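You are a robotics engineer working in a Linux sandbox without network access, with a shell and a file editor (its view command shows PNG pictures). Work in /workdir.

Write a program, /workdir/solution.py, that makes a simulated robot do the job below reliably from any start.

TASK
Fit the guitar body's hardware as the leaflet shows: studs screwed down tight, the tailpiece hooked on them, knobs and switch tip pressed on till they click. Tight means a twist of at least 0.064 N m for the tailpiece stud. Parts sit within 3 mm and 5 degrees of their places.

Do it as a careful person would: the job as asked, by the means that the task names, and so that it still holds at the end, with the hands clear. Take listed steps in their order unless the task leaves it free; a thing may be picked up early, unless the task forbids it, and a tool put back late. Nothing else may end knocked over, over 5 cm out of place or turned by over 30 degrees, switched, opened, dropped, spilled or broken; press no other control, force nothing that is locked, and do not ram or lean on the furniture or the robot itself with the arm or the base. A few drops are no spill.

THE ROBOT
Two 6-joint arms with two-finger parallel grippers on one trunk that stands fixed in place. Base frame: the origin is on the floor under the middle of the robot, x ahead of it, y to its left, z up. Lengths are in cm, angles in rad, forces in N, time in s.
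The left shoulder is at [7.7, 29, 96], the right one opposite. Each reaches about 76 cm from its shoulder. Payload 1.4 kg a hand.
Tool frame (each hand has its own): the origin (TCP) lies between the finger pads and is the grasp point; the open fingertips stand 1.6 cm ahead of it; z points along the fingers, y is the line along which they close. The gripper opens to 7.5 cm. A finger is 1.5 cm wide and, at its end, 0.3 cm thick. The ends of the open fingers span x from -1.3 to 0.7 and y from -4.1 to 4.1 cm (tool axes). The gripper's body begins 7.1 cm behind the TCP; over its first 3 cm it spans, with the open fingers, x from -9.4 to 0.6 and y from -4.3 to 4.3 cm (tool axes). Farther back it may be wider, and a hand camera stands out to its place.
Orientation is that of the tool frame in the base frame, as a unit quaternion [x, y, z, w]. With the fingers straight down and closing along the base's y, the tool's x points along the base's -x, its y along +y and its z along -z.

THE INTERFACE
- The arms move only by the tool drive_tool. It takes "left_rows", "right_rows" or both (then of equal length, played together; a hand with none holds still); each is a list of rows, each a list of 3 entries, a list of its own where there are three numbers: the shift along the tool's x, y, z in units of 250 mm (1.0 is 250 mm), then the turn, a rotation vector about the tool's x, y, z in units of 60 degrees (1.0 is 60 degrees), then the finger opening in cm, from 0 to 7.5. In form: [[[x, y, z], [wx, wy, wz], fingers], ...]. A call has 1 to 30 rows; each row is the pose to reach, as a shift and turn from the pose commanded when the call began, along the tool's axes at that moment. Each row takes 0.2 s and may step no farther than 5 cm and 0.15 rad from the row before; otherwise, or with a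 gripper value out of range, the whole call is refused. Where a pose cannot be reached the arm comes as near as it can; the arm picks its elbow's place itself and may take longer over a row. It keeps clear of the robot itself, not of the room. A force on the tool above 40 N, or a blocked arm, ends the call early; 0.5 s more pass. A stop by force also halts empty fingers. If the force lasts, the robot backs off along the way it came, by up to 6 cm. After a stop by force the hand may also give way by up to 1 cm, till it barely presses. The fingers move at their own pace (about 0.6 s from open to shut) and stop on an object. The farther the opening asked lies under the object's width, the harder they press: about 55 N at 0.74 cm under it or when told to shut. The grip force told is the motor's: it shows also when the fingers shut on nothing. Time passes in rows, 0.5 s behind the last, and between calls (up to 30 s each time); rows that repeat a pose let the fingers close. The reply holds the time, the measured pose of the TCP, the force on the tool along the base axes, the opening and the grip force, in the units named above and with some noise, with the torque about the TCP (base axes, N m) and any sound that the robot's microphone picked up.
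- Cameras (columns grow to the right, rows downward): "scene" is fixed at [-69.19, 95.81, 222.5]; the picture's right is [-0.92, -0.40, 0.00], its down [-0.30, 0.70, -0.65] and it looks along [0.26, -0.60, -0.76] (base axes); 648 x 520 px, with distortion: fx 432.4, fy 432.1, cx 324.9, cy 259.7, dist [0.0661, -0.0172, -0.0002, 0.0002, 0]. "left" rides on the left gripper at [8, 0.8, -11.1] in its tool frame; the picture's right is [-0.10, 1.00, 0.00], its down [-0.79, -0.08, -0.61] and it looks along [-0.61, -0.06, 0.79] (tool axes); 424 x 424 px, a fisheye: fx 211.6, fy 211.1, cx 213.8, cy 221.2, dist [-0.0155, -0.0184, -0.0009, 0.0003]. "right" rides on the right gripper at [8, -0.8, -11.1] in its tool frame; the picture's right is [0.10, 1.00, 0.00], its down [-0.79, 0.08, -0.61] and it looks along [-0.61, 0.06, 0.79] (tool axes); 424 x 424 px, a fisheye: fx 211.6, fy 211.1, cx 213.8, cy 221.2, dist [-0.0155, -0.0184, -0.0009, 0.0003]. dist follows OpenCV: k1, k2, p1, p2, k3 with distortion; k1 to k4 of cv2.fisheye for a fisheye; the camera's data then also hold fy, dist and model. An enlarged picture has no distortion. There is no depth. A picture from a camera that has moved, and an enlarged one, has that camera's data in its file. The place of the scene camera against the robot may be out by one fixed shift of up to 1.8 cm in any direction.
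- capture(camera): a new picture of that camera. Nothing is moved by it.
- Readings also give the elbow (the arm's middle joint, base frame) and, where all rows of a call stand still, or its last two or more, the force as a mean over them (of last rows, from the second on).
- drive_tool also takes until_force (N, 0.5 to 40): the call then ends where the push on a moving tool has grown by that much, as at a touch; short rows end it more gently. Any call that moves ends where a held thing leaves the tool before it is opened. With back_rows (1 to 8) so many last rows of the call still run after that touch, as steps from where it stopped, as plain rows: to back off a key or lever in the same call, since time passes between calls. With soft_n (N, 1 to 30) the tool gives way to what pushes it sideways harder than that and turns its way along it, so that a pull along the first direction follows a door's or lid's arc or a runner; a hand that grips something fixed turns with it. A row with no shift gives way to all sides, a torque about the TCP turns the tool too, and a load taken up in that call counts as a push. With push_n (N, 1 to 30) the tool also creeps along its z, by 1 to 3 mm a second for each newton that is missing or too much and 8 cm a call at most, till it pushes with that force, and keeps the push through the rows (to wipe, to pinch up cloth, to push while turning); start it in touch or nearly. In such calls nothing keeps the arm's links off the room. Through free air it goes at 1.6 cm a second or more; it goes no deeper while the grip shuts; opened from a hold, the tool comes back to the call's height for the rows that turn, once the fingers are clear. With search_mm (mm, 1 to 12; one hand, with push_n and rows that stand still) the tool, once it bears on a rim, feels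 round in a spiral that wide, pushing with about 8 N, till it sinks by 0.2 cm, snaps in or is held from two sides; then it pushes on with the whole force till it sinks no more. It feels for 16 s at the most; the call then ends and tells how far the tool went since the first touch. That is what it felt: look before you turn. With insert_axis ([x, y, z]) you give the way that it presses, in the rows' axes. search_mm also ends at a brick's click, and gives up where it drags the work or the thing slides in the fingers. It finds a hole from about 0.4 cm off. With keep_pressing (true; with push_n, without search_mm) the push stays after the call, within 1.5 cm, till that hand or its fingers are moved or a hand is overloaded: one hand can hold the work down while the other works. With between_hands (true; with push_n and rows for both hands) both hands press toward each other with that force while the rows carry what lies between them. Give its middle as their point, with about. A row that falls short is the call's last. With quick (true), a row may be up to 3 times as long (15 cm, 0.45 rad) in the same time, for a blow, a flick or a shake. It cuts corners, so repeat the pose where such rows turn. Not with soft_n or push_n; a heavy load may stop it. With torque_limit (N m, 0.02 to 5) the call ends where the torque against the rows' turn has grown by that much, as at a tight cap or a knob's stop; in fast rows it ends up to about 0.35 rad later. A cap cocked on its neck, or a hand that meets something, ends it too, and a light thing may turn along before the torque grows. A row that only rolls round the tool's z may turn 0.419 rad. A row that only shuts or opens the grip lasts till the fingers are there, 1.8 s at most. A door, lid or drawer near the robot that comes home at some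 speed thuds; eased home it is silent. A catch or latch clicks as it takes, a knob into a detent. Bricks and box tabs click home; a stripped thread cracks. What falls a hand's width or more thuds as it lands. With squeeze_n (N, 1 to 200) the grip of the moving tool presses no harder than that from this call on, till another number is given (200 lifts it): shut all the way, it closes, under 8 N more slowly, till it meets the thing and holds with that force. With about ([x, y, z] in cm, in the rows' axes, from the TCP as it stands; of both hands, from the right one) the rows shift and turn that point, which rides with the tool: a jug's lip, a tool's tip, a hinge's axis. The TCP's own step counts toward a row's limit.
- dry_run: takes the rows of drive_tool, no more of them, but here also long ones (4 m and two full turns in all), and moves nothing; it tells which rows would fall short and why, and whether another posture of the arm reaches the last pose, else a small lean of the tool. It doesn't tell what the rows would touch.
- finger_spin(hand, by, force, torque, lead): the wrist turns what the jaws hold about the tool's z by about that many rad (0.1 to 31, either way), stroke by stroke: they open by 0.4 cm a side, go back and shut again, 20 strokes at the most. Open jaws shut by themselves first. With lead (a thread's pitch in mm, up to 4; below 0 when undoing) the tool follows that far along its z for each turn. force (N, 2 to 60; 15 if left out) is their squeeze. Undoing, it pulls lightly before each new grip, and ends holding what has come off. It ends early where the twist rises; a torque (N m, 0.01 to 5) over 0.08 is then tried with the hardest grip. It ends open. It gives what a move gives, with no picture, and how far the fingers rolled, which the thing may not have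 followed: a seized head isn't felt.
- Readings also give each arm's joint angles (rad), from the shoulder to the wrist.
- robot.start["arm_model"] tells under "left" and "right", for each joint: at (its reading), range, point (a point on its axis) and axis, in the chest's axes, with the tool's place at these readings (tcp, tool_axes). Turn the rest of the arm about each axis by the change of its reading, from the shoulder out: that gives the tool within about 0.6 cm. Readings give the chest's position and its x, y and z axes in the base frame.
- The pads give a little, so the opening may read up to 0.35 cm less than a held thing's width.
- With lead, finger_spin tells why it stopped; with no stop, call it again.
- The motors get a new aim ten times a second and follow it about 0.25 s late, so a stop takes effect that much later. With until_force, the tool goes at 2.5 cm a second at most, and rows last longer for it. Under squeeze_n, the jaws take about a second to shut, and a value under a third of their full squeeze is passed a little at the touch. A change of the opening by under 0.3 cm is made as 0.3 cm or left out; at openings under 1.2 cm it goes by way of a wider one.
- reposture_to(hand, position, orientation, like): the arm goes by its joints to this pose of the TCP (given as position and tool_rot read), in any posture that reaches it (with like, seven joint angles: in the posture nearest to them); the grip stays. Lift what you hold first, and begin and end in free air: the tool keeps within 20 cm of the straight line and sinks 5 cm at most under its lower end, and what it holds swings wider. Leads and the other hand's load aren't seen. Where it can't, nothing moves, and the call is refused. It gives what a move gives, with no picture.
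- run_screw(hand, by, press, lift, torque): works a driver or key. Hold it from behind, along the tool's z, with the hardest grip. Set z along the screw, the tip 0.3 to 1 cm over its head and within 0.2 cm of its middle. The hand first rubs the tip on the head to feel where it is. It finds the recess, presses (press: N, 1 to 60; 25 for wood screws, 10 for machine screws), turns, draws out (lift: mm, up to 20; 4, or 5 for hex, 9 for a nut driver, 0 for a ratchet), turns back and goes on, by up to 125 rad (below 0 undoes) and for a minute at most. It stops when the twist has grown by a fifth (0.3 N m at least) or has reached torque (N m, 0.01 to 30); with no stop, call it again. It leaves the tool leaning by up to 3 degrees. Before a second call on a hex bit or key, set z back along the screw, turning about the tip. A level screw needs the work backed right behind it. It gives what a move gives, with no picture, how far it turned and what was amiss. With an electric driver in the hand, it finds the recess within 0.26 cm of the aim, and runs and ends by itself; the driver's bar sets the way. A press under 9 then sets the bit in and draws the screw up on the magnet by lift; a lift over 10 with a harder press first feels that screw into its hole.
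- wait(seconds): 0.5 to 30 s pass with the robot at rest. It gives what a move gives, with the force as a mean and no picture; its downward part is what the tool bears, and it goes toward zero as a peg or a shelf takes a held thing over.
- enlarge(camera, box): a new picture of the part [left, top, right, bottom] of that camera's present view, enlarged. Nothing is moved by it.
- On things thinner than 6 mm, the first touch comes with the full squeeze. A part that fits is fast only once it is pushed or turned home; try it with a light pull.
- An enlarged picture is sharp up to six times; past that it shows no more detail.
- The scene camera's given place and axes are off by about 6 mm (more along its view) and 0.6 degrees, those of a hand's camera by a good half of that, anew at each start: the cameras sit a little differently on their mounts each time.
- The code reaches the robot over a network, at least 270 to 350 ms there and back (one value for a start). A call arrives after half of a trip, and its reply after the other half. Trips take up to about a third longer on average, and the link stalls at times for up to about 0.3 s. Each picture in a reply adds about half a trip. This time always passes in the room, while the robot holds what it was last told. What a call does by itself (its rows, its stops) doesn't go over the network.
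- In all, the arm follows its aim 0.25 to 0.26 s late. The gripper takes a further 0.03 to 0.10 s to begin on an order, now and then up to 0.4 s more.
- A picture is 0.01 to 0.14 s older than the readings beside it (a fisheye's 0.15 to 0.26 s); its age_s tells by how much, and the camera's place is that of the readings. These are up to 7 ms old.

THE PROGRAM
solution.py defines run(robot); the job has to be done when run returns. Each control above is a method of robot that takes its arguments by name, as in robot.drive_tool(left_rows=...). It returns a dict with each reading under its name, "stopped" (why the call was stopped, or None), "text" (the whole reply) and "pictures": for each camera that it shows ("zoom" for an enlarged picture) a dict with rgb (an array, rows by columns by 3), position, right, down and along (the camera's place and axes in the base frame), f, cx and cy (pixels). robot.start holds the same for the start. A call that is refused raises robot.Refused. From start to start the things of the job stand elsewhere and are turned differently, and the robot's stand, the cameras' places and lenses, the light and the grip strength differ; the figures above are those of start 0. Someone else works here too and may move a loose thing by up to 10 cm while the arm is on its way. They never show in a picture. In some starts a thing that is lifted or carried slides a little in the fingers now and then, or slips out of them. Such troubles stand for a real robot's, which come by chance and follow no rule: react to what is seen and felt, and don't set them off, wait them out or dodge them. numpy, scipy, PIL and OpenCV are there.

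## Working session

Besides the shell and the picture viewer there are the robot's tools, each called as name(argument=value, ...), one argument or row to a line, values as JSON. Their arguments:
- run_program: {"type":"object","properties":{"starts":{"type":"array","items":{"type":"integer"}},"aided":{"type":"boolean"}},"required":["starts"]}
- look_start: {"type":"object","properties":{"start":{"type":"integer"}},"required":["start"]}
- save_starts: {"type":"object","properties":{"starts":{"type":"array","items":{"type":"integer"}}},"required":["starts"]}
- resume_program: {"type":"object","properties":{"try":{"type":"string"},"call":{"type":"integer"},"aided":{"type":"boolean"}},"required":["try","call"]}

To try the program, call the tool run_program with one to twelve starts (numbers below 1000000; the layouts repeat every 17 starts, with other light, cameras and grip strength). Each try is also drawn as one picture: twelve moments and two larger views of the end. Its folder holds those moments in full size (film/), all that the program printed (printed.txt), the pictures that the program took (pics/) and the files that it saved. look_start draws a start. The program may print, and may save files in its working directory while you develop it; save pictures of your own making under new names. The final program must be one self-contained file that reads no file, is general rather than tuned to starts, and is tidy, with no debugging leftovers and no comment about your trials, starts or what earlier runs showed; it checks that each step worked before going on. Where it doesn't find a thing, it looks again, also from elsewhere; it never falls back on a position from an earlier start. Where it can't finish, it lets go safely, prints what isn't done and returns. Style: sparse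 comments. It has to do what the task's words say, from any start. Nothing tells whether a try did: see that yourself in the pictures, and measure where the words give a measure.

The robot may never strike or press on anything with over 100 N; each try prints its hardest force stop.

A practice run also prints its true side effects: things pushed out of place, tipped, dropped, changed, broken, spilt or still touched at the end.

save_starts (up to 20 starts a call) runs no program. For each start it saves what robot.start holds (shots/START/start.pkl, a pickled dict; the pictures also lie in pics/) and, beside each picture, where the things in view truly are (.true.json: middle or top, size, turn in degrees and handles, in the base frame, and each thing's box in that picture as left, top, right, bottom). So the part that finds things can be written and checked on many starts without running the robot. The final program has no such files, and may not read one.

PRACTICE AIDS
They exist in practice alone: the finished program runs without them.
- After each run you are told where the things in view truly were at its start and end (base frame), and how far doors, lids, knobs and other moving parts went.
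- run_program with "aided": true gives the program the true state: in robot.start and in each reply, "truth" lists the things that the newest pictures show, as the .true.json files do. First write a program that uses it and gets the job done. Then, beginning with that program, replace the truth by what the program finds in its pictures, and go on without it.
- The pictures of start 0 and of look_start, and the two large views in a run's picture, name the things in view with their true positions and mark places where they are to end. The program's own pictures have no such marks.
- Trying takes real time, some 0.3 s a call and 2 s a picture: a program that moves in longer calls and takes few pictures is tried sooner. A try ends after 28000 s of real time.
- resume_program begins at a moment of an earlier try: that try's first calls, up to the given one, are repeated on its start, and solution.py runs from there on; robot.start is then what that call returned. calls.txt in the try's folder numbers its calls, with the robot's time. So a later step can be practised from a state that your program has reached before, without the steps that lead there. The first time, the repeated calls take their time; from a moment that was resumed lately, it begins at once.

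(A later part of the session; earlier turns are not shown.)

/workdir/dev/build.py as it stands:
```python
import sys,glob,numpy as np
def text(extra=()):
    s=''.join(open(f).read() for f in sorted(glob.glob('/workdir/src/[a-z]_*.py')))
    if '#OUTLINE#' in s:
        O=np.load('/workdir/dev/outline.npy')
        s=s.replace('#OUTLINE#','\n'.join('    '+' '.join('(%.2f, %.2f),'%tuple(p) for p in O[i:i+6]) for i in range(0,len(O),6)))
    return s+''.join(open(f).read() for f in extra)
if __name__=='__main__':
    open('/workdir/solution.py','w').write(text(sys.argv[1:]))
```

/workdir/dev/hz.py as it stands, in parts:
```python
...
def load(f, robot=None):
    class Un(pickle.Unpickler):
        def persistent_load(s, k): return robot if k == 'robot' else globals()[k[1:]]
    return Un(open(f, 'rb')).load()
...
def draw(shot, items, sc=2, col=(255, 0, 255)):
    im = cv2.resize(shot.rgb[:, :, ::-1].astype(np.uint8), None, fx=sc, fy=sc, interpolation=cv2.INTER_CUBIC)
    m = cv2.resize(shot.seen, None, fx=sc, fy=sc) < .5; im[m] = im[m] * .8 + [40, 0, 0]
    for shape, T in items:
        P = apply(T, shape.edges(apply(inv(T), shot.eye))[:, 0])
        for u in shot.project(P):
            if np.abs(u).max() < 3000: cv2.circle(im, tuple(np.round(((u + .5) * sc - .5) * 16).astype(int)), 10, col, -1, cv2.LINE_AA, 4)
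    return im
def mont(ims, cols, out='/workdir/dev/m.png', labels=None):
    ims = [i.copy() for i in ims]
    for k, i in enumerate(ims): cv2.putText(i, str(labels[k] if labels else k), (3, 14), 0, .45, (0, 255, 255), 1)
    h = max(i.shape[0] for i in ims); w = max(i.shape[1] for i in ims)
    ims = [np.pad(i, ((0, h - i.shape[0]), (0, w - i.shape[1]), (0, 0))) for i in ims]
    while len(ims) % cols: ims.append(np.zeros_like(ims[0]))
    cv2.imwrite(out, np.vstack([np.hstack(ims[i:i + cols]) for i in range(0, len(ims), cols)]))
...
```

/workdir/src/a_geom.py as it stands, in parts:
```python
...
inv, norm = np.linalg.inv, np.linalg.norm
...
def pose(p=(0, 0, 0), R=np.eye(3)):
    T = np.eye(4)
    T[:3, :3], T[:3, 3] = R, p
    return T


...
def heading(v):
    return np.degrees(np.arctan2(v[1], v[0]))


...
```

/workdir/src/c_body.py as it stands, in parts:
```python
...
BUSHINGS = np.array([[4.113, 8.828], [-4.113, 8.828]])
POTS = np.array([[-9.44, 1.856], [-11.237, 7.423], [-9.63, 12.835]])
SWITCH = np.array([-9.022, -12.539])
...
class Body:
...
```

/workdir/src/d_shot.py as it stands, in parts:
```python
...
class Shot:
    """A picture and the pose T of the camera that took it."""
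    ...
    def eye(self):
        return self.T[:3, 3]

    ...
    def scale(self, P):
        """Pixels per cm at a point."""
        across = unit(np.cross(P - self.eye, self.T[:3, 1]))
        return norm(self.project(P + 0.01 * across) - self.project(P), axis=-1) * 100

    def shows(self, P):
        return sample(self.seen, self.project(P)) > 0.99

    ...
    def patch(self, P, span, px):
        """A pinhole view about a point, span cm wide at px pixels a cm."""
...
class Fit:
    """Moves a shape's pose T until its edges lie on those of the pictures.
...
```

resume_program(
  try="015_start1",
  call=30,
  aided=true,
)

```text
start 1: the program ran to its end; ended at 174 s after 75 calls; force stops 0; side effects: none; picture: runs/029_start1/film.png
truly, at the start (base frame, cm): soapbar pickup middle [63.1, -24.6, 75.1], turned 21.0 degrees; soapbar pickup middle [50.7, -27.2, 75.1], turned 137.0 degrees; tailpiece middle [41.5, 24.1, 77.0], turned -90.0 degrees; bridge middle [41.5, 29.5, 76.9], turned -90.0 degrees; tailpiece stud middle [26.8, 34.4, 74.6], turned -17.0 degrees; tailpiece stud middle [54.8, 18.3, 74.6], turned 78.0 degrees; control knob middle [20.1, -29.7, 75.8], turned -39.0 degrees; control knob middle [30.0, -36.2, 75.4], turned 64.0 degrees; control knob middle [41.1, -28.6, 74.8], turned -173.0 degrees; switch tip middle [40.4, -22.8, 74.4], turned 96.0 degrees; knob board middle [23.4, -29.4, 74.8], turned -89.0 degrees; guitar body middle [34.5, -2.0, 77.3], turned -90.0 degrees; parts board middle [35.0, 27.0, 75.1], turned -90.0 degrees; leaflet middle [69.3, 4.1, 87.3], turned -94.0 degrees
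truly, at the end (base frame, cm): soapbar pickup middle [63.1, -24.6, 75.1], turned 21.0 degrees; soapbar pickup middle [50.7, -27.2, 75.1], turned 137.0 degrees; tailpiece middle [41.5, 24.1, 77.0], turned -90.0 degrees; bridge middle [41.5, 29.5, 76.9], turned -90.0 degrees; tailpiece stud middle [26.8, 34.4, 74.6], turned -17.0 degrees; tailpiece stud middle [54.8, 18.3, 74.6], turned 78.0 degrees; control knob middle [20.1, -29.7, 75.8], turned -39.0 degrees; control knob middle [30.0, -36.2, 75.4], turned 64.0 degrees; control knob middle [24.8, -3.8, 79.2], turned 130.0 degrees; switch tip middle [40.4, -22.8, 74.4], turned 96.0 degrees; knob board middle [23.4, -29.4, 74.8], turned -89.0 degrees; purple power plug middle [33.5, 48.5, 74.6], turned -90.0 degrees; guitar body middle [34.5, -2.0, 77.3], turned -90.0 degrees; purple power lead middle [23.7, 52.5, 74.3]; parts board middle [35.0, 27.0, 75.1], turned -90.0 degrees; purple power plug middle [33.5, 56.5, 74.6], turned -90.0 degrees
ition: [27.61, 41.61, 95.88]
left_tool_rot: [0.016, 1.0, 0.014, 0.015]
left_force: [-0.4, 0.1, 0.4]
left_mean force: [0.52, 0.4, 0.4]
left_torque: [-0.04, 0.01, 0.03]
left_gripper_width: 7.5
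left_grip_force: 0.0
left_joint angles: [-0.408, 0.014, 0.0, 1.89, 1.197, 1.583, -0.44]
left_elbow: [8.22, 30.91, 122.39]
right_position: [24.97, 0.17, 82.18]
right_tool_rot: [-0.414, 0.906, 0.039, 0.076]
right_force: [-0.8, -1.4, 25.3]
right_mean force: [-0.31, -1.3, 23.91]
right_torque: [0.13, 0.02, -0.02]
right_gripper_width: 2.28
right_grip_force: 44.3
right_joint angles: [1.0, 0.478, 0.0, 1.868, 0.627, 1.588, 0.141]
right_elbow: [13.59, -18.12, 119.4]
right joints allow a turn about the tool's z of: [1.92, -0.873]
chest position: [-0.03, -0.01, 95.98]
chest axes: [[1.0, 0.0, 0.0002], [0.0, 1.0, 0.0], [-0.0002, 0.0, 1.0]]
{'stopped': None, 't': 160.9, 'left_position': [27.61, 41.61, 95.88], 'left_tool_rot': [0.016, 1.0, 0.014, 0.015], 'left_force': [-0.4, 0.1, 0.4], 'left_mean force': [0.52, 0.4, 0.4], 'left_torque': [-0.04, 0.01, 0.03], 'left_gripper_width': 7.5, 'left_grip_force': 0.0, 'left_joint angles': [-0.408, 0.014, 0.0, 1.89, 1.197, 1.583, -0.44], 'left_elbow': [8.22, 30.91, 122.39], 'right_position': [24.97, 0.17, 82.18], 'right_tool_rot': [-0.414, 0.906, 0.039, 0.076], 'right_force': [-0.8, -1.4, 25.3], 'right_mean force': [-0.31, -1.3, 23.91], 'right_torque': [0.13, 0.02, -0.02], 'right_gripper_width': 2.28, 'right_grip_force': 44.3, 'right_joint angles': [1.0, 0.478, 0.0, 1.868, 0.627, 1.588, 0.141], 'right_elbow': [13.59, -18.12, 119.4], "right joints allow a turn about the tool's z of": [1.92, -0.873], 'chest position': [-0.03, -0.01, 95.98], 'chest axes': [[1.0, 0.0, 0.0002], [0.0, 1.0, 0.0], [-0.0002, 0.0, 1.0]]}
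[0.092 0.027 1.736 0.243 0.15  0.219]
in sight True 0.62 [ 0.003  0.078  0.114 -0.14  -0.27   0.026] | fit 0.69 [-0.007 -0.008  0.015  1.043 -0.879 -0.012] | at [-9.359  1.825  1.637] z [-0.008 -0.023  1.   ] h 31.0
free sight True 0.65 [-0.021 -0.004 -0.048  0.053 -0.171  0.055] | fit 0.05 [ 0.094  0.073  0.296 -0.372  0.023  0.003] | at [-9.263  1.888  1.919] z [0.008 0.001 1.   ] h 31.0
[([-9.7, -1.85, 0.8], 130.0, 180)]
checkpoint kn call 102 t 167.2
tip True [(np.float64(0.74), 0.73, 22), (np.float64(0.74), 0.69, 22), (np.float64(0.74), 0.71, 22), (np.float64(0.47), 0.72, -35), (np.float64(0.38), 0.73, -152), (np.float64(0.35), 0.76, -157), (np.float64(0.29), 0.7, -171), (np.float64(0.28), 0.68, -175)]
checkpoint tip call 105 t 172.9
```

```bash
cd /workdir && head -32 runs/029_start1/printed.txt | cut -c1-250
```

```text
kn hover sight True 0.76 [ 0.14  -0.115  0.294 -0.349 -0.062  0.156] | fit 0.59 [ 0.061  0.167  0.056 -0.007  0.097  0.878] | at [  6.659 -26.483  -4.344] z [0.002 0.    1.   ] h 0.9
kn low sight True 0.69 [ 0.003 -0.019 -0.003  0.058  0.146  0.095] | fit 0.66 [-0.045  0.011  0.035  0.229  0.245 -0.019] | at [  6.611 -26.469  -4.309] z [ 0.006 -0.004  1.   ] h 0.9
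off [ 0.008 -0.007  0.01   0.177 -0.008  0.089]
width 2.28 44.1
kn shut sight True 0.67 [ 0.008 -0.034  0.03  -0.017  0.054  0.119] | fit 0.65 [-0.003 -0.004  0.014 -0.238  0.179  0.088] | at [  6.605 -26.476  -4.295] z [0.009 0.    1.   ] h 0.9
G [ 0.379 -0.007  2.292] [-0.183  0.001 -0.983]
kn over sight True 0.67 [ 0.07  -0.054  0.013 -0.075 -0.097 -0.23 ] | fit 0.7 [ 0.014  0.02  -0.018  0.448 -0.368 -0.001] | at [-9.719  1.867  3.48 ] z [ 0.001 -0.001  1.   ] h 31.1
kn near sight True 0.6 [-0.029  0.055 -0.008  0.006  0.118  0.106] | fit 0.76 [ 0.004  0.006 -0.007  0.048  0.062 -0.001] | at [-9.362  1.849  2.043] z [ 0.002 -0.     1.   ] h 30.5
False [ 0.015 -0.022  0.037  0.028  0.38  -1.759]
checkpoint knabove call 65 t 112.7
False 1.55 [-0.008 -0.005  1.647 -0.121  0.484 -2.444] [0.4 0.  2.5] 70
False 1.3 [-0.001 -0.017  1.608 -0.171  0.495 -2.376] [-3.3 -3.7  6.4] 75
False 1.0 [-0.007 -0.003  1.561 -0.221  0.724 -0.841] [-3.1 -4.9  9.1] 80
False 0.7 [-0.026 -0.031  1.526 -0.376  0.899  0.202] [ 0.3  0.3 14.5] 85
on sight True 0.61 [-0.08  -0.    -0.076 -0.212  0.219 -0.007] | fit 0.68 [-0.006 -0.007  0.008  0.38  -0.38  -0.003] | at [-9.376  1.838  1.612] z [ 0.006 -0.002  1.   ] h 31.1
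3 [ 0.034  0.04   1.694 -0.236  0.472  0.295] [2.5 3.1 9.2] [  2.776  22.404  33.161 -18.709   8.842   6.61 ]
6 [ 0.033  0.031  1.687 -0.251  0.479  0.291] [2.6 3.  9.3] [  3.148  28.943  36.993 -17.567  11.722   6.41 ]
9 [ 0.036  0.029  1.672 -0.144  0.407  0.288] [ 2.4  3.1 13. ] [  3.542  39.173  39.214 -15.952  14.605   6.235]
12 [ 0.039  0.002  1.602 -0.177  0.417  0.267] [ 1.6  2.2 13.6] [  4.231  46.692  43.433 -16.496  17.363   6.092]
16 [ 0.008 -0.005  1.578 -0.156  0.313  0.337] [ 0.6 -0.2 15.1] [  3.316  60.586  48.547 -18.52   19.954   5.931]
20 [-0.014  0.003  1.565 -0.016  0.24   0.367] [ 2.   0.3 18.9] [  3.229  74.551  51.95  -17.412  22.478   5.63 ]
25 [-0.048 -0.026  1.532 -0.057  0.275  0.382] [-0.4 -1.6 20. ] [  3.456  88.723  59.734 -20.717  23.833   5.266]
30 [-0.045 -0.04   1.48  -0.121  0.31   0.369] [-0.8 -1.4 25.3] [  4.193 101.518  69.562 -22.95   24.957   4.978]
t: 160.9
left_position: [27.61, 41.61, 95.88]
left_tool_rot: [0.016, 1.0, 0.014, 0.015]
left_force: [-0.4, 0.1, 0.4]
left_mean force: [0.52, 0.4, 0.4]
left_torque: [-0.04, 0.01, 0.03]
left_gripper_width: 7.5
left_grip_force: 0.0
left_joint angles: [-0.408, 0.014, 0.0, 1.89, 1.197, 1.583, -0.44]
```

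View /workdir/runs/029_start1/show0.png

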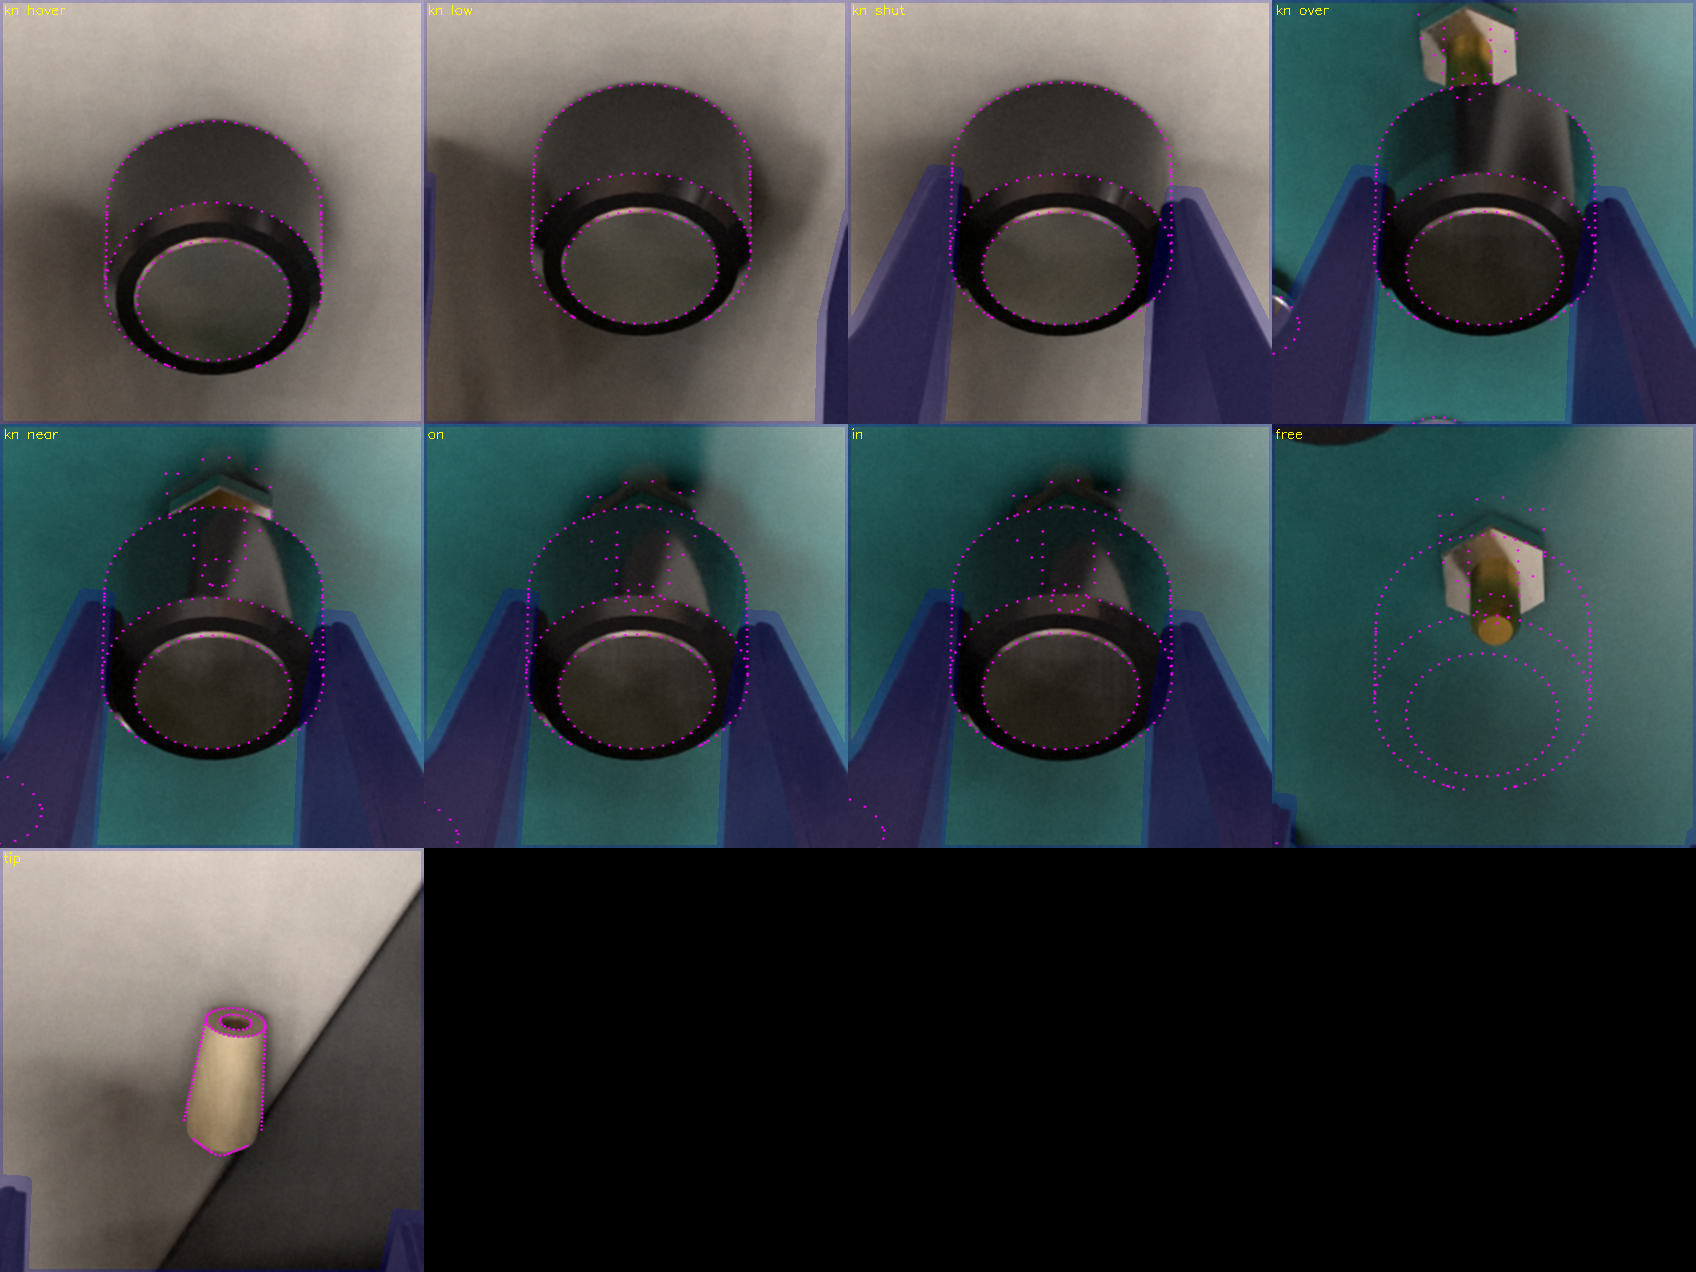

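```bash
cd /workdir && cat dev/S.py dev/mt.py dev/pf.py && cat > dev/t3.py <<'EOF'
from S import *
V=load('/workdir/runs/029_start1/views.pkl'); body=Body()
ims=[]
for tag,s,name,T,tool,w in V:
    if tag in ('kn over','kn near','free'):
        ims.append(draw(s[0],[(body,np.eye(4))],2))
mont(ims,3)
EOF
cd dev && python3 t3.py
```

```text
import build
exec(compile(build.text(['/workdir/dev/hz.py']),'sol','exec'))
import sys,cv2,numpy as np,glob
# usage: mt.py out cols scale files...
out,cols,sc=sys.argv[1],int(sys.argv[2]),float(sys.argv[3]); fs=sys.argv[4:]
ims=[]
for f in fs:
    im=cv2.imread(f); im=cv2.resize(im,None,fx=sc,fy=sc,interpolation=cv2.INTER_CUBIC if sc>1 else cv2.INTER_AREA)
    cv2.putText(im,f.split('/')[-1][:-4],(3,14),0,0.45,(0,255,255),1); ims.append(im)
h=max(i.shape[0] for i in ims); w=max(i.shape[1] for i in ims)
ims=[np.pad(i,((0,h-i.shape[0]),(0,w-i.shape[1]),(0,0))) for i in ims]
while len(ims)%cols: ims.append(np.zeros_like(ims[0]))
cv2.imwrite(out,np.vstack([np.hstack(ims[i:i+cols]) for i in range(0,len(ims),cols)]))
from S import *
from scipy.optimize import least_squares
def pfit(make,p0,T0,shots,reaches,prior,vs=.06,fix=(),sig=.15):
    """parametric fit; edges re-sampled every round, points move by finite differences through nearest samples"""
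    names=list(p0); p=np.array([p0[k] for k in names],float); pp=p.copy(); n=len(p); x=np.zeros(6); sh=np.zeros((len(shots),3)); eyes={}
    gid=[eyes.setdefault(tuple(s.eye.round(2)),len(eyes)) for s in shots]; Ts=[s.T.copy() for s in shots]
    for reach in reaches:
        T=moved(T0,x); S=make(**dict(zip(names,p))); Sd=[make(**dict(zip(names,p+.004*np.eye(n)[k]))) for k in range(n)]
        A=[];b=[];W=[]
        for i,s in enumerate(shots):
            s.T=moved(Ts[i],np.r_[sh[gid[i]],0,0,0]); eye=apply(inv(T),s.eye); loc=S.edges(eye); E=carried(T,loc); k=s.shows(E[:,0]); loc,E=loc[k],E[k]
            if len(E)<3: continue
            px=max(reach*np.median(s.scale(E[:,0])),1.5); u,nn,w,_=match(E,s,px); P=E[:,0]; here=s.project(P); r=((here-u)*nn).sum(1)
            G=((s.project(P+.01*np.eye(3)[:,None])-here)*nn).sum(2).T*100; J=np.zeros((len(P),n+6+3*len(shots)))
            for k in range(n):
                Q=Sd[k].all_edges(eye); d=norm(Q[None,:,0]-loc[:,None,0],axis=2)+.3*(1-abs(loc[:,1]@Q[:,1].T))+.05*(1-loc[:,2]@Q[:,2].T); dP=Q[d.argmin(1),0]-loc[:,0]
                dP-=loc[:,1]*(dP*loc[:,1]).sum(1)[:,None]; dP[norm(dP,axis=1)>.012]=0; J[:,k]=(G*(dP@T[:3,:3].T)).sum(1)/.004
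            J[:,n:n+6]=np.c_[G,np.cross(P-T[:3,3],G)]; J[:,n+6+3*gid[i]:n+9+3*gid[i]]=-G; sg=max(px/3,.8); A.append(J/sg); b.append(r/sg); W.append(w)
        A=np.vstack(A);b=np.concatenate(b);W=np.concatenate(W); pr=np.r_[[1e-5 if k in fix else sig for k in names],prior,np.full(sh.size,vs)]; cur=np.r_[p-pp,x,sh.ravel()]; d=np.zeros(len(cur))
        for _ in range(6):
            w=W/(1+((b+A@d)/1.5)**2)**2; H=A.T*w@A+np.diag(pr**-2.); d=-np.linalg.solve(H,A.T@(w*b)+cur/pr**2)
        p+=d[:n]; x+=d[n:n+6]; sh+=d[n+6:].reshape(-1,3)
    T=moved(T0,x); S=make(**dict(zip(names,p)))
    for i,s in enumerate(shots): s.T=moved(Ts[i],np.r_[sh[gid[i]],0,0,0])
    print({k:round(float(v),3) for k,v in zip(names,p)},'sd',np.sqrt(np.diag(inv(H)))[:n]); print('pose',T[:3,3],deg(x),'support',(w.sum()/len(w)).round(2),'shifts',sh[:len(eyes)].round(2).tolist())
    return S,T
```

View /workdir/dev/m.png

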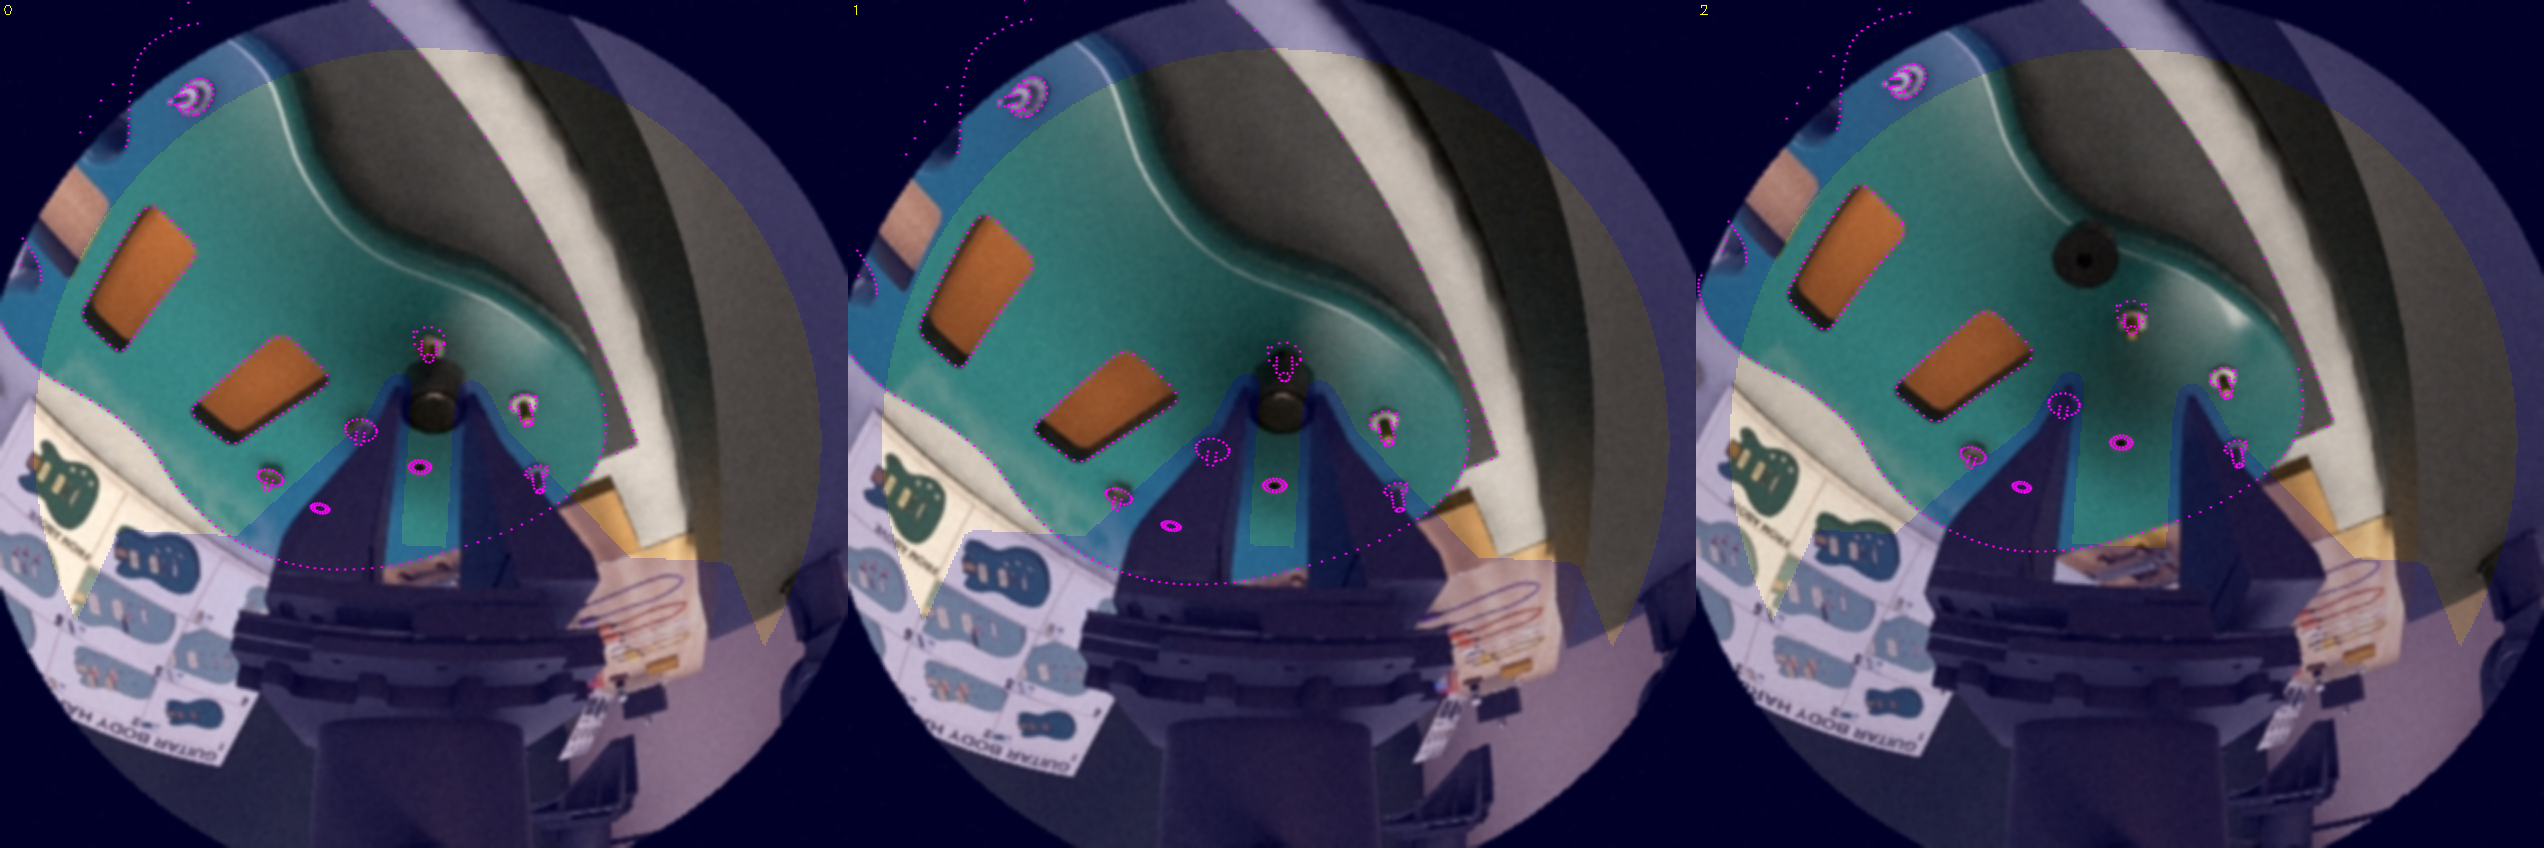

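```bash
cd /workdir/dev && ls ../runs/010_start2 ../runs/010_start2/pics | head -50; cat > t3.py <<'EOF'
from S import *
import glob
body=Body()
res={}
for f in sorted(glob.glob('/workdir/runs/*/views.pkl')):
    try: V=load(f)
    except Exception as e: print(f,e); continue
    for tag,s,name,T,tool,w in V:
        for k,(at,shape) in enumerate(body.fittings):
            P=np.r_[at,.5]
            sh=[x for x in s if x.shows(P) and x.scale(P)>11]
            if not sh: continue
            fit=Fit(shape,pose(np.r_[at,0]),sh[-1:],[.3,.3,.001,.001,.001,.001],np.geomspace(.5,.06,6))
            if fit.support>.55: res.setdefault(k,[]).append(np.r_[fit.x[:2],fit.support,sh[-1].scale(P),heading(P-sh[-1].eye)])
for k,v in sorted(res.items()):
    v=np.array(v); print(k,body.fittings[k][0],len(v),'med',np.median(v,0),'sd',v.std(0)[:2])
    if k in (4,): print(v[::3])
EOF
python3 t3.py
```

```text
../runs/010_start2:
V.pkl
calls.txt
film
film.png
pics
printed.txt
solution.py

../runs/010_start2/pics:
000_left.json
000_left.png
000_right.json
000_right.png
000_scene.json
000_scene.png
005_zoom.json
005_zoom.png
006_zoom.json
006_zoom.png
007_left.json
007_left.png
009_zoom.json
009_zoom.png
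010_left.json
010_left.png
013_zoom.json
013_zoom.png
014_left.json
014_left.png
199_zoom.json
199_zoom.png
200_zoom.json
200_zoom.png
201_right.json
201_right.png
203_zoom.json
203_zoom.png
204_right.json
204_right.png
206_zoom.json
206_zoom.png
207_right.json
207_right.png
0 [-3.715  4.216] 39 med [ -0.002   0.001   0.785  15.289 -42.087] sd [0.032 0.069]
1 [3.715 4.216] 32 med [ -0.027   0.007   0.761  16.68  -21.309] sd [0.056 0.044]
2 [4.113 8.828] 9 med [ -0.001  -0.001   0.669 100.64  -32.999] sd [0.015 0.018]
3 [-4.113  8.828] 6 med [  0.001  -0.004   0.63   20.575 -53.167] sd [0.017 0.025]
4 [-9.44   1.856] 4 med [  0.215   0.313   0.564  18.487 -88.294] sd [0.034 0.058]
[[  0.222   0.312   0.568  13.128 -88.229]
 [  0.148   0.253   0.729  82.807  57.24 ]]
5 [-11.237   7.423] 6 med [   0.023    0.088    0.631   16.453 -106.998] sd [0.046 0.082]
6 [-9.63  12.835] 19 med [-0.002  0.007  0.64  17.915 85.627] sd [0.013 0.023]
7 [ -9.022 -12.539] 6 med [  0.007   0.003   0.669  20.454 -40.076] sd [0.023 0.178]
```

```bash
cd /workdir/dev && cat e10.py | head -30; cat ba5.py | head -50; cat ../runs/010_start2/solution.py | tail -30
```

```text
@guarded
def run(robot):
    b=boot(robot); L,R=b.left,b.right; checkpoint(b,'boot'); V=[]
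    def view(A,P,yaw,tilt,span,h=3,back=1.5,tag=''):
        P=np.array(P,float); Rm=turn(Z,yaw)@turn(Y,tilt)@DOWN; T=pose(P+[0,0,h]-turn(Z,yaw)@[back,0,0],Rm)
        try:
            A.line(moved(A.tool,np.r_[0,0,max(0,5-A.tool[2,3]),0,0,0])); A.swing(moved(T,np.r_[0,0,max(1,5-T[2,3]),0,0,0])); A.line(T)
        except Trouble as e: print(tag,e); return
        s=[A.picture()]+[A.picture(P+d,sp) for d,sp in span]; ok=b.sight(A,s[:1]); print(tag,ok,round(b.last[0].support,2),deg(b.last[0].x))
        for x in s[1:]: x.T=A.camera; V.append((tag,x,ok)); show(tag,x)
    tp=np.array([41.5,24.1,77.0])-b.B; br=np.array([41.5,29.5,76.9])-b.B
    e=[(X*4.1,3.2),(-X*4.1,3.2)]
    view(L,tp,60,-35,e+[(0*X,12)],h=2.5,back=3,tag='tp front'); view(L,tp,0,-35,e,h=3,back=7,tag='tp end'); view(L,tp,0,10,e+[(0*X,12)],h=5,back=-3,tag='tp top')
    view(L,br,-60,-35,[(X*3.5,3.2),(-X*3.5,3.2),(0*X,11),(-Y*5.4+X*4.1,3.2)],h=2.5,back=3,tag='br')
    st=np.array([26.8,34.4,74.6])-b.B
    view(L,st,70,15,[(0*X,3)],h=4,back=-2,tag='stud'); view(L,st,-20,-10,[(0*X,3)],h=3,tag='stud')
    view(L,[0,-.4,0],-60,-20,[(0*X,10)],h=3,tag='cav')
    L.swing(pose([-8,35,16],DOWN))
    kn=np.array([41.1,-28.6,74.8])-b.B; ti=np.array([40.4,-22.8,74.4])-b.B; pu=np.array([50.7,-27.2,75.1])-b.B
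    view(R,kn,20,-30,[(0*X,4),(ti-kn,3)],h=4,tag='knob'); view(R,ti,40,10,[(0*X,3),(kn-ti,4)],h=6,back=-2,tag='tip'); view(R,ti,80,-20,[(0*X,3)],h=5,back=4,tag='tip'); view(R,pu,30,-20,[(0*X,10)],h=4,tag='pickup')
    print(truth(b,'tip')); dump((V,b.B),'V.pkl')
import vis0,pickle
old=[]
for f in ('ba4_2.pkl','ba4_15.pkl'):
    for v in pickle.load(open(f,'rb'))[0]:
        if v['n']>140: old.append(([v['f'],v['z']],v['Tc']))
V,m,TR=pickle.load(open('../runs/009_start2/V.pkl','rb')); W=[v for v in V if v['tag']=='det']
for i,(s,z,T) in enumerate(pickle.load(open('det.pkl','rb'))): old.append(([W[2*i]['pic'],W[2*i+1]['pic']],T))
import S; from S import *
from scipy.sparse import lil_matrix
views=[[Shot(p,T) for p in ps] for ps,T in old]
def relocate(body):
    o=[]
    for ss in views:
        F=Fit(body,np.eye(4),ss,[.3,.3,.3,.02,.02,.02],[.25,.15,.08,.05],pivot=ss[0].eye)
        for s in ss: s.T=inv(F.T)@s.T
        o.append(F.support)
    print('support',np.mean(o),np.min(o))
class One:
    def __init__(s,f): s.edges=f
radius=.45
for it in range(4):
    body=Body(); relocate(body); allshots=[s for ss in views for s in ss]
    for at,shape in body.fittings:
        F=Fit(shape,pose(np.r_[at,0]),allshots,[.1,.1,.1,1e-5,1e-5,.05 if shape is POT else 1e-5],[.15,.08,.05])
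        at[:]=F.T[:2,3]
        if it==3: print(F.T[:3,3],F.x[5],F.support)
    for at,c in zip(CAVITIES,body.cavities):
        F=Fit(One(lambda e:c),pose(),allshots,[.1,.1,.1,1e-5,1e-5,1e-5],[.08,.05])
        if it==3: print('cav',F.x)
    if it==3: print('mat',Fit(One(lambda e:(lambda E:E[E[:,0,2]<-4])(body.edges(e))),pose(),allshots,[.1,.1,.1,.01,.01,.01],[.15,.08]).x)
    n=len(OUTLINE); basis=CubicSpline(np.arange(n),np.eye(n))(np.arange(0,n-1,.25)); A=[];b=[];w=[]
    for s in allshots:
        E=body.outline(s.eye,radius); E=E[s.shows(E[:,0])]
        if len(E)<3: continue
        idx=norm(E[:,None,1]-body.along,axis=2).argmin(1); u,nn,wt,_=match(E,s,np.clip(.2*np.median(s.scale(E[:,0])),2,20)); h=s.project(E[:,0])
        g=((s.project(E[:,0]+.01*body.out[idx])-h)*nn).sum(1)*100; gr=((s.project(E[:,0]+.01*(E[:,2]-body.out[idx]-Z))-h)*nn).sum(1)*100
        A.append(np.c_[basis[idx]*g[:,None],gr]); b.append(((u-h)*nn).sum(1)); w.append(wt)
    A,b,w=np.vstack(A),np.concatenate(b),np.concatenate(w); x=np.zeros(n+1)
    for k in range(6):
        ww=w/(1+((A@x-b)/.7)**2)**2; x=np.linalg.solve(A.T*ww@A+np.eye(n+1)*300,A.T@(ww*b))
    print('outline',np.abs(x[:n]).max(),'radius',radius+x[-1],np.median(abs(A@x-b)[w>0])); radius+=x[-1]; Body.outline.__defaults__=(radius,)
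    OUTLINE+=x[:n,None]*np.vstack([body.out[::4],body.out[-1:]])[:,:2]
np.save('outline.npy',OUTLINE); print(OUTLINE.min(0),OUTLINE.max(0))
pickle.dump([(ps,ss[0].T) for (ps,_),ss in zip(old,views)],open('views.pkl','wb'))
mont([draw(views[i][k],[(body,pose())]) for i,k in ((3,0),(20,0),(-8,1),(-3,1))],2)
    def zoom(s, P, half): return s.zbox(s.pix(P), half)
    def zbox(s, u, half):
        box = [int(max(0, u[0] - half)), int(max(0, u[1] - half)), int(min(423, u[0] + half)), int(min(423, u[1] + half))]
        return s.robot.enlarge(camera=s.side, box=box)['pictures']['zoom']
    def snap(s): return s.robot.capture(camera=s.side)['pictures'][s.side]
def raw(A,dq,n=1,hold=0):
    T0=A.kin.fk(A.qc); rows=[]
    for k in list(range(1,n+1))+[n]*hold:
        D=inv(T0)@A.kin.fk(A.qc+dq*k/n); rows.append([list(D[:3,3]/25),list(lg(D[:3,:3])/np.radians(60)),A.grip])
    A.qc=A.qc+dq
    return A.take(A.robot.drive_tool(**{A.side+'_rows':rows}))
def run(robot):
    L, R = Arm(robot, 'left'), Arm(robot, 'right')
    B=np.array([t['centre'] for t in robot.start['truth'] if t['name']=='guitar body'][0]); B[2]=78.4
    V=[];F=[]
    R.joint(pose([30,-35,98],DOWN))
    for A,other in ((L,[30,40,98]),(R,None)):
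        A.grip=7.5; A.joint(pose(B+[2,11,8],DOWN),hold=3)
        for w in (7.5,4,1.3):
            A.grip=w; A.run([A.q],hold=6)
            for u,h in ({7.5:[((160,218),30),((272,212),30)],4:[((214,225),45)],1.3:[((214,215),25)]}[w]):
                F.append(dict(side=A.side,w=A.w,pic=A.zbox(u,h),T=A.T,mount=A.mount))
            F.append(dict(side=A.side,w=A.w,pic=A.snap(),T=A.T,mount=A.mount))
        if other:
            for step,n in ((1.5,45),(-1.5,60),(4,25),(-4,25)):
                for k in range(n):
                    r=raw(A,np.ones(6)*step/1000*[1,-1,1,1,1,1]); V.append((A.qc.copy(),A.q.copy(),r['left_position'],r['left_tool_rot'],r['left_force'],r['t']))
            A.play=np.clip(A.qc-A.q,LO,HI)
            A.joint(pose(other,DOWN))
    pickle.dump((V,F,robot.start['arm_model']),open('V.pkl','wb'))
```

```bash
cd /workdir/dev && cat > t3.py <<'EOF'
from S import *
body=Body()
old=pickle.load(open('views.pkl','rb')); print(len(old))
for k,(at,shape) in enumerate(body.fittings):
    o=[]
    for i,(ps,T) in enumerate(old):
        s=[Shot(p,T) for p in ps]; P=np.r_[at,.5]
        sh=[x for x in s if x.shows(P) and x.scale(P)>11]
        if not sh: continue
        fit=Fit(shape,pose(np.r_[at,0]),sh[-1:],[.3,.3,.001,.001,.001,.001],np.geomspace(.5,.06,6))
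        if fit.support>.55: o.append((i,*fit.x[:2].round(2).tolist()))
    print(k,at,o)
for st in (2,3,4):
    V,B=load('/workdir/runs/010_start%d/V.pkl'%st) if 0 else (None,None)
EOF
python3 t3.py; ls ../runs/*/log.pkl ../runs/*/*.ck
```

```text
91
0 [-3.715  4.216] [(0, -0.01, 0.01), (1, -0.0, -0.0), (2, -0.01, -0.01), (3, -0.01, -0.0), (4, 0.01, 0.01), (5, 0.0, 0.01), (6, -0.02, -0.02), (7, 0.01, -0.0), (8, -0.01, 0.0), (9, 0.03, -0.02), (10, 0.01, 0.01), (11, -0.03, 0.01), (12, -0.03, -0.0), (13, 0.0, 0.0), (14, 0.01, 0.01), (15, 0.0, -0.02), (16, -0.01, -0.0), (17, -0.01, 0.0), (18, -0.0, -0.04), (19, 0.01, 0.01), (20, 0.0, -0.0), (21, -0.0, -0.0), (22, 0.0, -0.02), (23, 0.01, 0.01), (24, -0.01, -0.02), (25, -0.02, 0.01), (29, 0.0, -0.02), (30, 0.01, -0.01), (31, -0.0, -0.0), (32, 0.01, 0.01), (33, -0.0, -0.02), (34, 0.01, -0.01), (35, 0.0, -0.02), (37, 0.01, 0.01), (40, -0.01, 0.0), (41, 0.01, -0.01), (42, 0.01, -0.0), (43, 0.02, -0.03), (44, 0.01, 0.01), (45, 0.0, 0.0), (46, 0.01, 0.02), (47, -0.01, -0.02), (48, 0.0, -0.0), (51, -0.0, 0.03), (52, 0.0, -0.01), (53, -0.0, 0.01), (54, 0.01, 0.01), (55, 0.02, -0.05), (56, 0.01, 0.01), (57, 0.0, 0.0), (59, 0.01, -0.01), (60, -0.02, 0.0), (61, -0.01, -0.03), (62, 0.01, 0.01), (63, 0.0, -0.01), (64, -0.03, -0.0), (65, 0.0, -0.01), (66, 0.01, -0.02), (67, 0.01, -0.01), (68, 0.02, -0.03), (69, 0.0, 0.03), (70, 0.01, -0.01), (71, -0.01, -0.01), (72, -0.02, -0.03), (73, -0.02, -0.02), (74, -0.02, -0.04), (75, 0.01, -0.01), (76, 0.01, 0.01), (77, -0.03, -0.01), (78, 0.01, -0.04), (79, -0.0, -0.0), (80, 0.0, -0.02), (81, -0.01, -0.01), (82, 0.0, 0.0), (85, -0.06, -0.09), (86, -0.08, -0.02), (90, 0.01, 0.01)]
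1 [3.715 4.216] [(0, 0.0, 0.0), (1, 0.01, 0.02), (2, -0.04, -0.03), (3, 0.0, 0.01), (4, -0.01, 0.02), (5, -0.02, 0.02), (6, -0.04, -0.04), (8, -0.06, 0.01), (9, -0.01, -0.02), (10, -0.02, 0.01), (11, -0.0, -0.01), (12, -0.07, -0.03), (14, -0.01, 0.03), (16, -0.01, 0.03), (17, -0.04, -0.0), (18, -0.04, -0.04), (19, 0.0, 0.0), (21, 0.0, -0.01), (23, 0.0, -0.03), (24, -0.03, -0.04), (25, -0.01, 0.02), (26, -0.0, -0.02), (27, -0.0, -0.0), (28, -0.02, -0.01), (29, -0.01, -0.01), (30, -0.0, -0.05), (31, 0.0, -0.02), (32, -0.0, -0.02), (34, -0.0, -0.01), (35, -0.0, -0.05), (36, -0.03, -0.03), (37, -0.03, -0.01), (38, -0.01, -0.01), (39, 0.0, -0.01), (41, -0.0, -0.03), (42, 0.01, 0.01), (43, -0.0, 0.05), (44, -0.01, 0.03), (45, -0.03, 0.04), (46, -0.03, 0.02), (47, -0.02, -0.02), (48, 0.01, -0.0), (49, -0.0, 0.0), (50, 0.0, 0.0), (52, 0.01, -0.0), (53, -0.01, 0.0), (54, 0.0, -0.0), (55, -0.06, -0.03), (56, -0.01, 0.02), (57, -0.02, 0.04), (58, 0.0, 0.0), (59, -0.04, -0.04), (60, -0.04, -0.02), (61, -0.02, -0.02), (62, 0.01, -0.02), (64, -0.03, -0.02), (65, -0.07, -0.11), (66, 0.0, 0.01), (67, 0.0, -0.0), (69, -0.03, -0.03), (70, -0.03, -0.04), (71, -0.01, -0.01), (72, -0.02, -0.01), (73, -0.02, -0.03), (75, -0.06, -0.1), (76, -0.03, -0.0), (77, -0.17, -0.07), (78, -0.0, -0.05), (79, -0.07, -0.04), (80, -0.01, -0.05), (85, -0.12, -0.06)]
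2 [4.113 8.828] [(1, 0.01, -0.02), (2, 0.04, 0.0), (3, 0.02, 0.0), (4, 0.02, -0.0), (6, -0.05, -0.07), (13, 0.0, 0.0), (14, -0.0, 0.01), (17, 0.02, 0.0), (18, -0.03, -0.05), (21, 0.01, 0.0), (23, -0.0, -0.0), (26, 0.0, -0.0), (27, 0.01, -0.0), (29, 0.0, 0.01), (30, 0.01, 0.03), (31, 0.0, 0.01), (32, -0.01, -0.0), (34, 0.0, 0.01), (35, 0.02, 0.02), (36, -0.01, -0.0), (37, 0.0, 0.0), (38, -0.01, 0.0), (39, 0.0, 0.01), (41, 0.0, -0.01), (42, -0.0, -0.02), (47, 0.03, 0.02), (48, 0.03, -0.02), (51, -0.0, 0.01), (54, 0.0, -0.01), (59, 0.01, 0.03), (60, 0.04, -0.0), (62, -0.01, 0.03), (64, 0.04, 0.02), (66, -0.01, 0.03), (67, 0.01, 0.02), (69, 0.01, 0.01), (70, 0.02, 0.03), (71, 0.06, 0.02), (76, 0.0, -0.0), (77, 0.07, 0.0), (78, -0.0, 0.03), (79, 0.0, 0.02), (80, 0.01, 0.05)]
3 [-4.113  8.828] [(3, -0.0, -0.01), (4, 0.0, 0.0), (5, 0.0, 0.02), (6, 0.02, 0.02), (8, 0.03, 0.01), (9, -0.03, 0.02), (14, 0.0, 0.01), (17, 0.01, 0.0), (19, -0.02, -0.04), (20, 0.01, 0.01), (21, -0.0, -0.01), (22, 0.01, 0.01), (24, 0.02, 0.02), (25, 0.01, 0.01), (29, 0.0, 0.03), (30, -0.0, 0.02), (31, -0.0, -0.0), (32, 0.0, 0.0), (33, 0.0, -0.0), (34, 0.01, -0.0), (35, 0.0, 0.01), (37, 0.0, 0.01), (38, 0.01, 0.0), (40, 0.01, 0.0), (41, 0.01, -0.01), (42, -0.0, 0.0), (45, 0.0, -0.0), (46, 0.01, 0.0), (47, 0.0, 0.01), (50, 0.0, 0.0), (52, 0.0, -0.01), (53, 0.0, 0.0), (56, 0.01, 0.0), (57, 0.0, 0.0), (59, 0.0, 0.01), (61, 0.01, 0.02), (62, -0.01, 0.03), (63, -0.01, 0.04), (65, 0.02, 0.05), (66, -0.01, 0.04), (67, 0.0, 0.04), (70, 0.0, 0.01), (72, 0.01, 0.01), (73, 0.01, 0.03), (74, 0.0, 0.01), (75, 0.02, 0.06), (76, 0.01, 0.0), (77, 0.01, 0.01), (78, -0.02, 0.05), (79, 0.01, 0.01), (80, -0.01, 0.05), (81, 0.02, 0.02), (83, 0.03, 0.02), (85, 0.01, 0.01), (86, 0.01, 0.0)]
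4 [-9.44   1.856] [(6, 0.11, 0.23), (11, 0.22, 0.34), (18, 0.16, 0.23), (20, 0.16, 0.26), (30, -0.22, -0.14), (33, 0.21, 0.38), (46, 0.21, 0.32), (50, 0.2, 0.35), (54, 0.2, 0.34), (65, 0.22, 0.15), (73, 0.11, 0.19), (75, 0.22, 0.15), (77, 0.09, 0.29), (80, 0.31, -0.05), (81, 0.19, 0.32), (82, 0.19, 0.34), (83, 0.03, -0.01), (84, 0.07, 0.33)]
5 [-11.237   7.423] [(5, 0.09, 0.09), (12, 0.03, 0.04), (15, 0.03, -0.11), (29, 0.01, 0.0), (30, -0.02, 0.04), (43, 0.0, -0.02), (51, 0.21, -0.03), (62, -0.01, 0.04), (66, 0.01, -0.01), (71, -0.04, -0.14), (79, 0.01, 0.0), (82, 0.0, 0.01), (86, -0.0, -0.0)]
6 [-9.63  12.835] [(13, 0.01, 0.01), (25, 0.02, 0.01), (26, -0.0, -0.0), (56, 0.0, -0.02), (62, 0.01, 0.01), (63, -0.03, 0.1), (66, -0.01, 0.03), (68, 0.01, -0.02), (75, -0.0, 0.02), (86, -0.13, -0.21)]
7 [ -9.022 -12.539] [(4, 0.01, 0.14), (5, -0.0, 0.05), (6, 0.01, -0.0), (14, 0.02, 0.1), (20, 0.02, -0.01), (30, -0.04, 0.02), (31, 0.01, 0.02), (45, 0.0, 0.07), (57, 0.01, 0.07), (61, 0.02, 0.01), (72, 0.03, 0.02), (73, 0.05, 0.03), (74, 0.04, 0.04), (77, 0.04, -0.01), (79, 0.01, -0.04), (80, -0.04, 0.04), (87, -0.0, -0.0), (88, 0.02, 0.0), (89, -0.0, 0.01), (90, 0.01, -0.02)]
../runs/004_start1/log.pkl
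../runs/005_start1/log.pkl
../runs/011_start1/log.pkl
../runs/012_start1/both.ck
../runs/012_start1/left.ck
../runs/012_start1/log.pkl
../runs/013_start1/log.pkl
../runs/014_start1/log.pkl
../runs/015_start1/boot.ck
../runs/015_start1/log.pkl
../runs/016_start1/done.ck
../runs/016_start1/log.pkl
../runs/016_start1/near.ck
../runs/017_start1/held.ck
../runs/017_start1/log.pkl
../runs/018_start1/above.ck
../runs/018_start1/log.pkl
../runs/018_start1/stands.ck
../runs/018_start1/tilted.ck
../runs/019_start1/k0.ck
../runs/019_start1/k8.ck
../runs/019_start1/log.pkl
../runs/019_start1/screwed.ck
../runs/020_start1/log.pkl
../runs/021_start1/log.pkl
../runs/022_start1/above.ck
../runs/022_start1/log.pkl
../runs/023_start1/log.pkl
../runs/024_start1/log.pkl
../runs/025_start1/br.ck
../runs/025_start1/brabove.ck
../runs/025_start1/log.pkl
../runs/025_start1/start.ck
../runs/025_start1/tp.ck
../runs/026_start1/br.ck
../runs/026_start1/brabove.ck
../runs/026_start1/log.pkl
../runs/026_start1/tp.ck
../runs/027_start1/log.pkl
../runs/027_start1/tp.ck
../runs/028_start1/log.pkl
../runs/029_start1/kn.ck
../runs/029_start1/knabove.ck
../runs/029_start1/log.pkl
../runs/029_start1/tip.ck
```

```bash
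cd /workdir/dev && sed -i 's/\[\[-9.44, 1.856\]/[[-9.235, 2.19]/' ../src/c_body.py && cat > t3.py <<'EOF'
from pf import *
body=Body()
old=pickle.load(open('views.pkl','rb')); views=[[Shot(p,T) for p in ps] for ps,T in old]
for f in sorted(glob.glob('/workdir/runs/*/views.pkl')) if (glob:=__import__('glob')) else ():
    if f.split('/')[3][:3] in('029','016','018'): views+=[v[1] for v in load(f)]
for ss in views:
    F=Fit(body,np.eye(4),ss,[.3,.3,.3,.02,.02,.02],[.25,.15,.08,.05],pivot=ss[0].eye)
    for s in ss: s.T=inv(F.T)@s.T
alls=[s for ss in views for s in ss]; ims=[]
for at,shape in body.fittings[4:]:
    P=np.r_[at,.5]; sh=sorted([x for x in alls if x.shows(P) and x.scale(P)>12],key=lambda x:-x.scale(P))
    F=Fit(shape,pose(np.r_[at,0]),sh,[.1,.1,.1,1e-5,1e-5,.1],[.15,.08,.05]); print(len(sh),F.T[:3,3],np.degrees(F.x[5]),F.support,[round(x.scale(P)) for x in sh[:6]])
    for x in sh[:5]: ims.append(draw(x.patch(P,3.5,100),[(shape,F.T)],1))
mont(ims,5)
EOF
python3 t3.py
```

```text
69 [-9.232  2.202  0.018] -0.07492057050294897 0.5110296230578573 [88, 83, 83, 83, 82, 81]
17 [-11.237   7.419   0.001] -0.6744005997844201 0.5368150119116549 [56, 21, 19, 19, 17, 17]
17 [-9.634 12.839  0.005] -0.4522252825830798 0.5096348728458886 [36, 28, 26, 23, 19, 18]
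22 [ -9.014 -12.533  -0.008] 11.66189226604727 0.6392948185642946 [85, 83, 24, 22, 22, 22]
```

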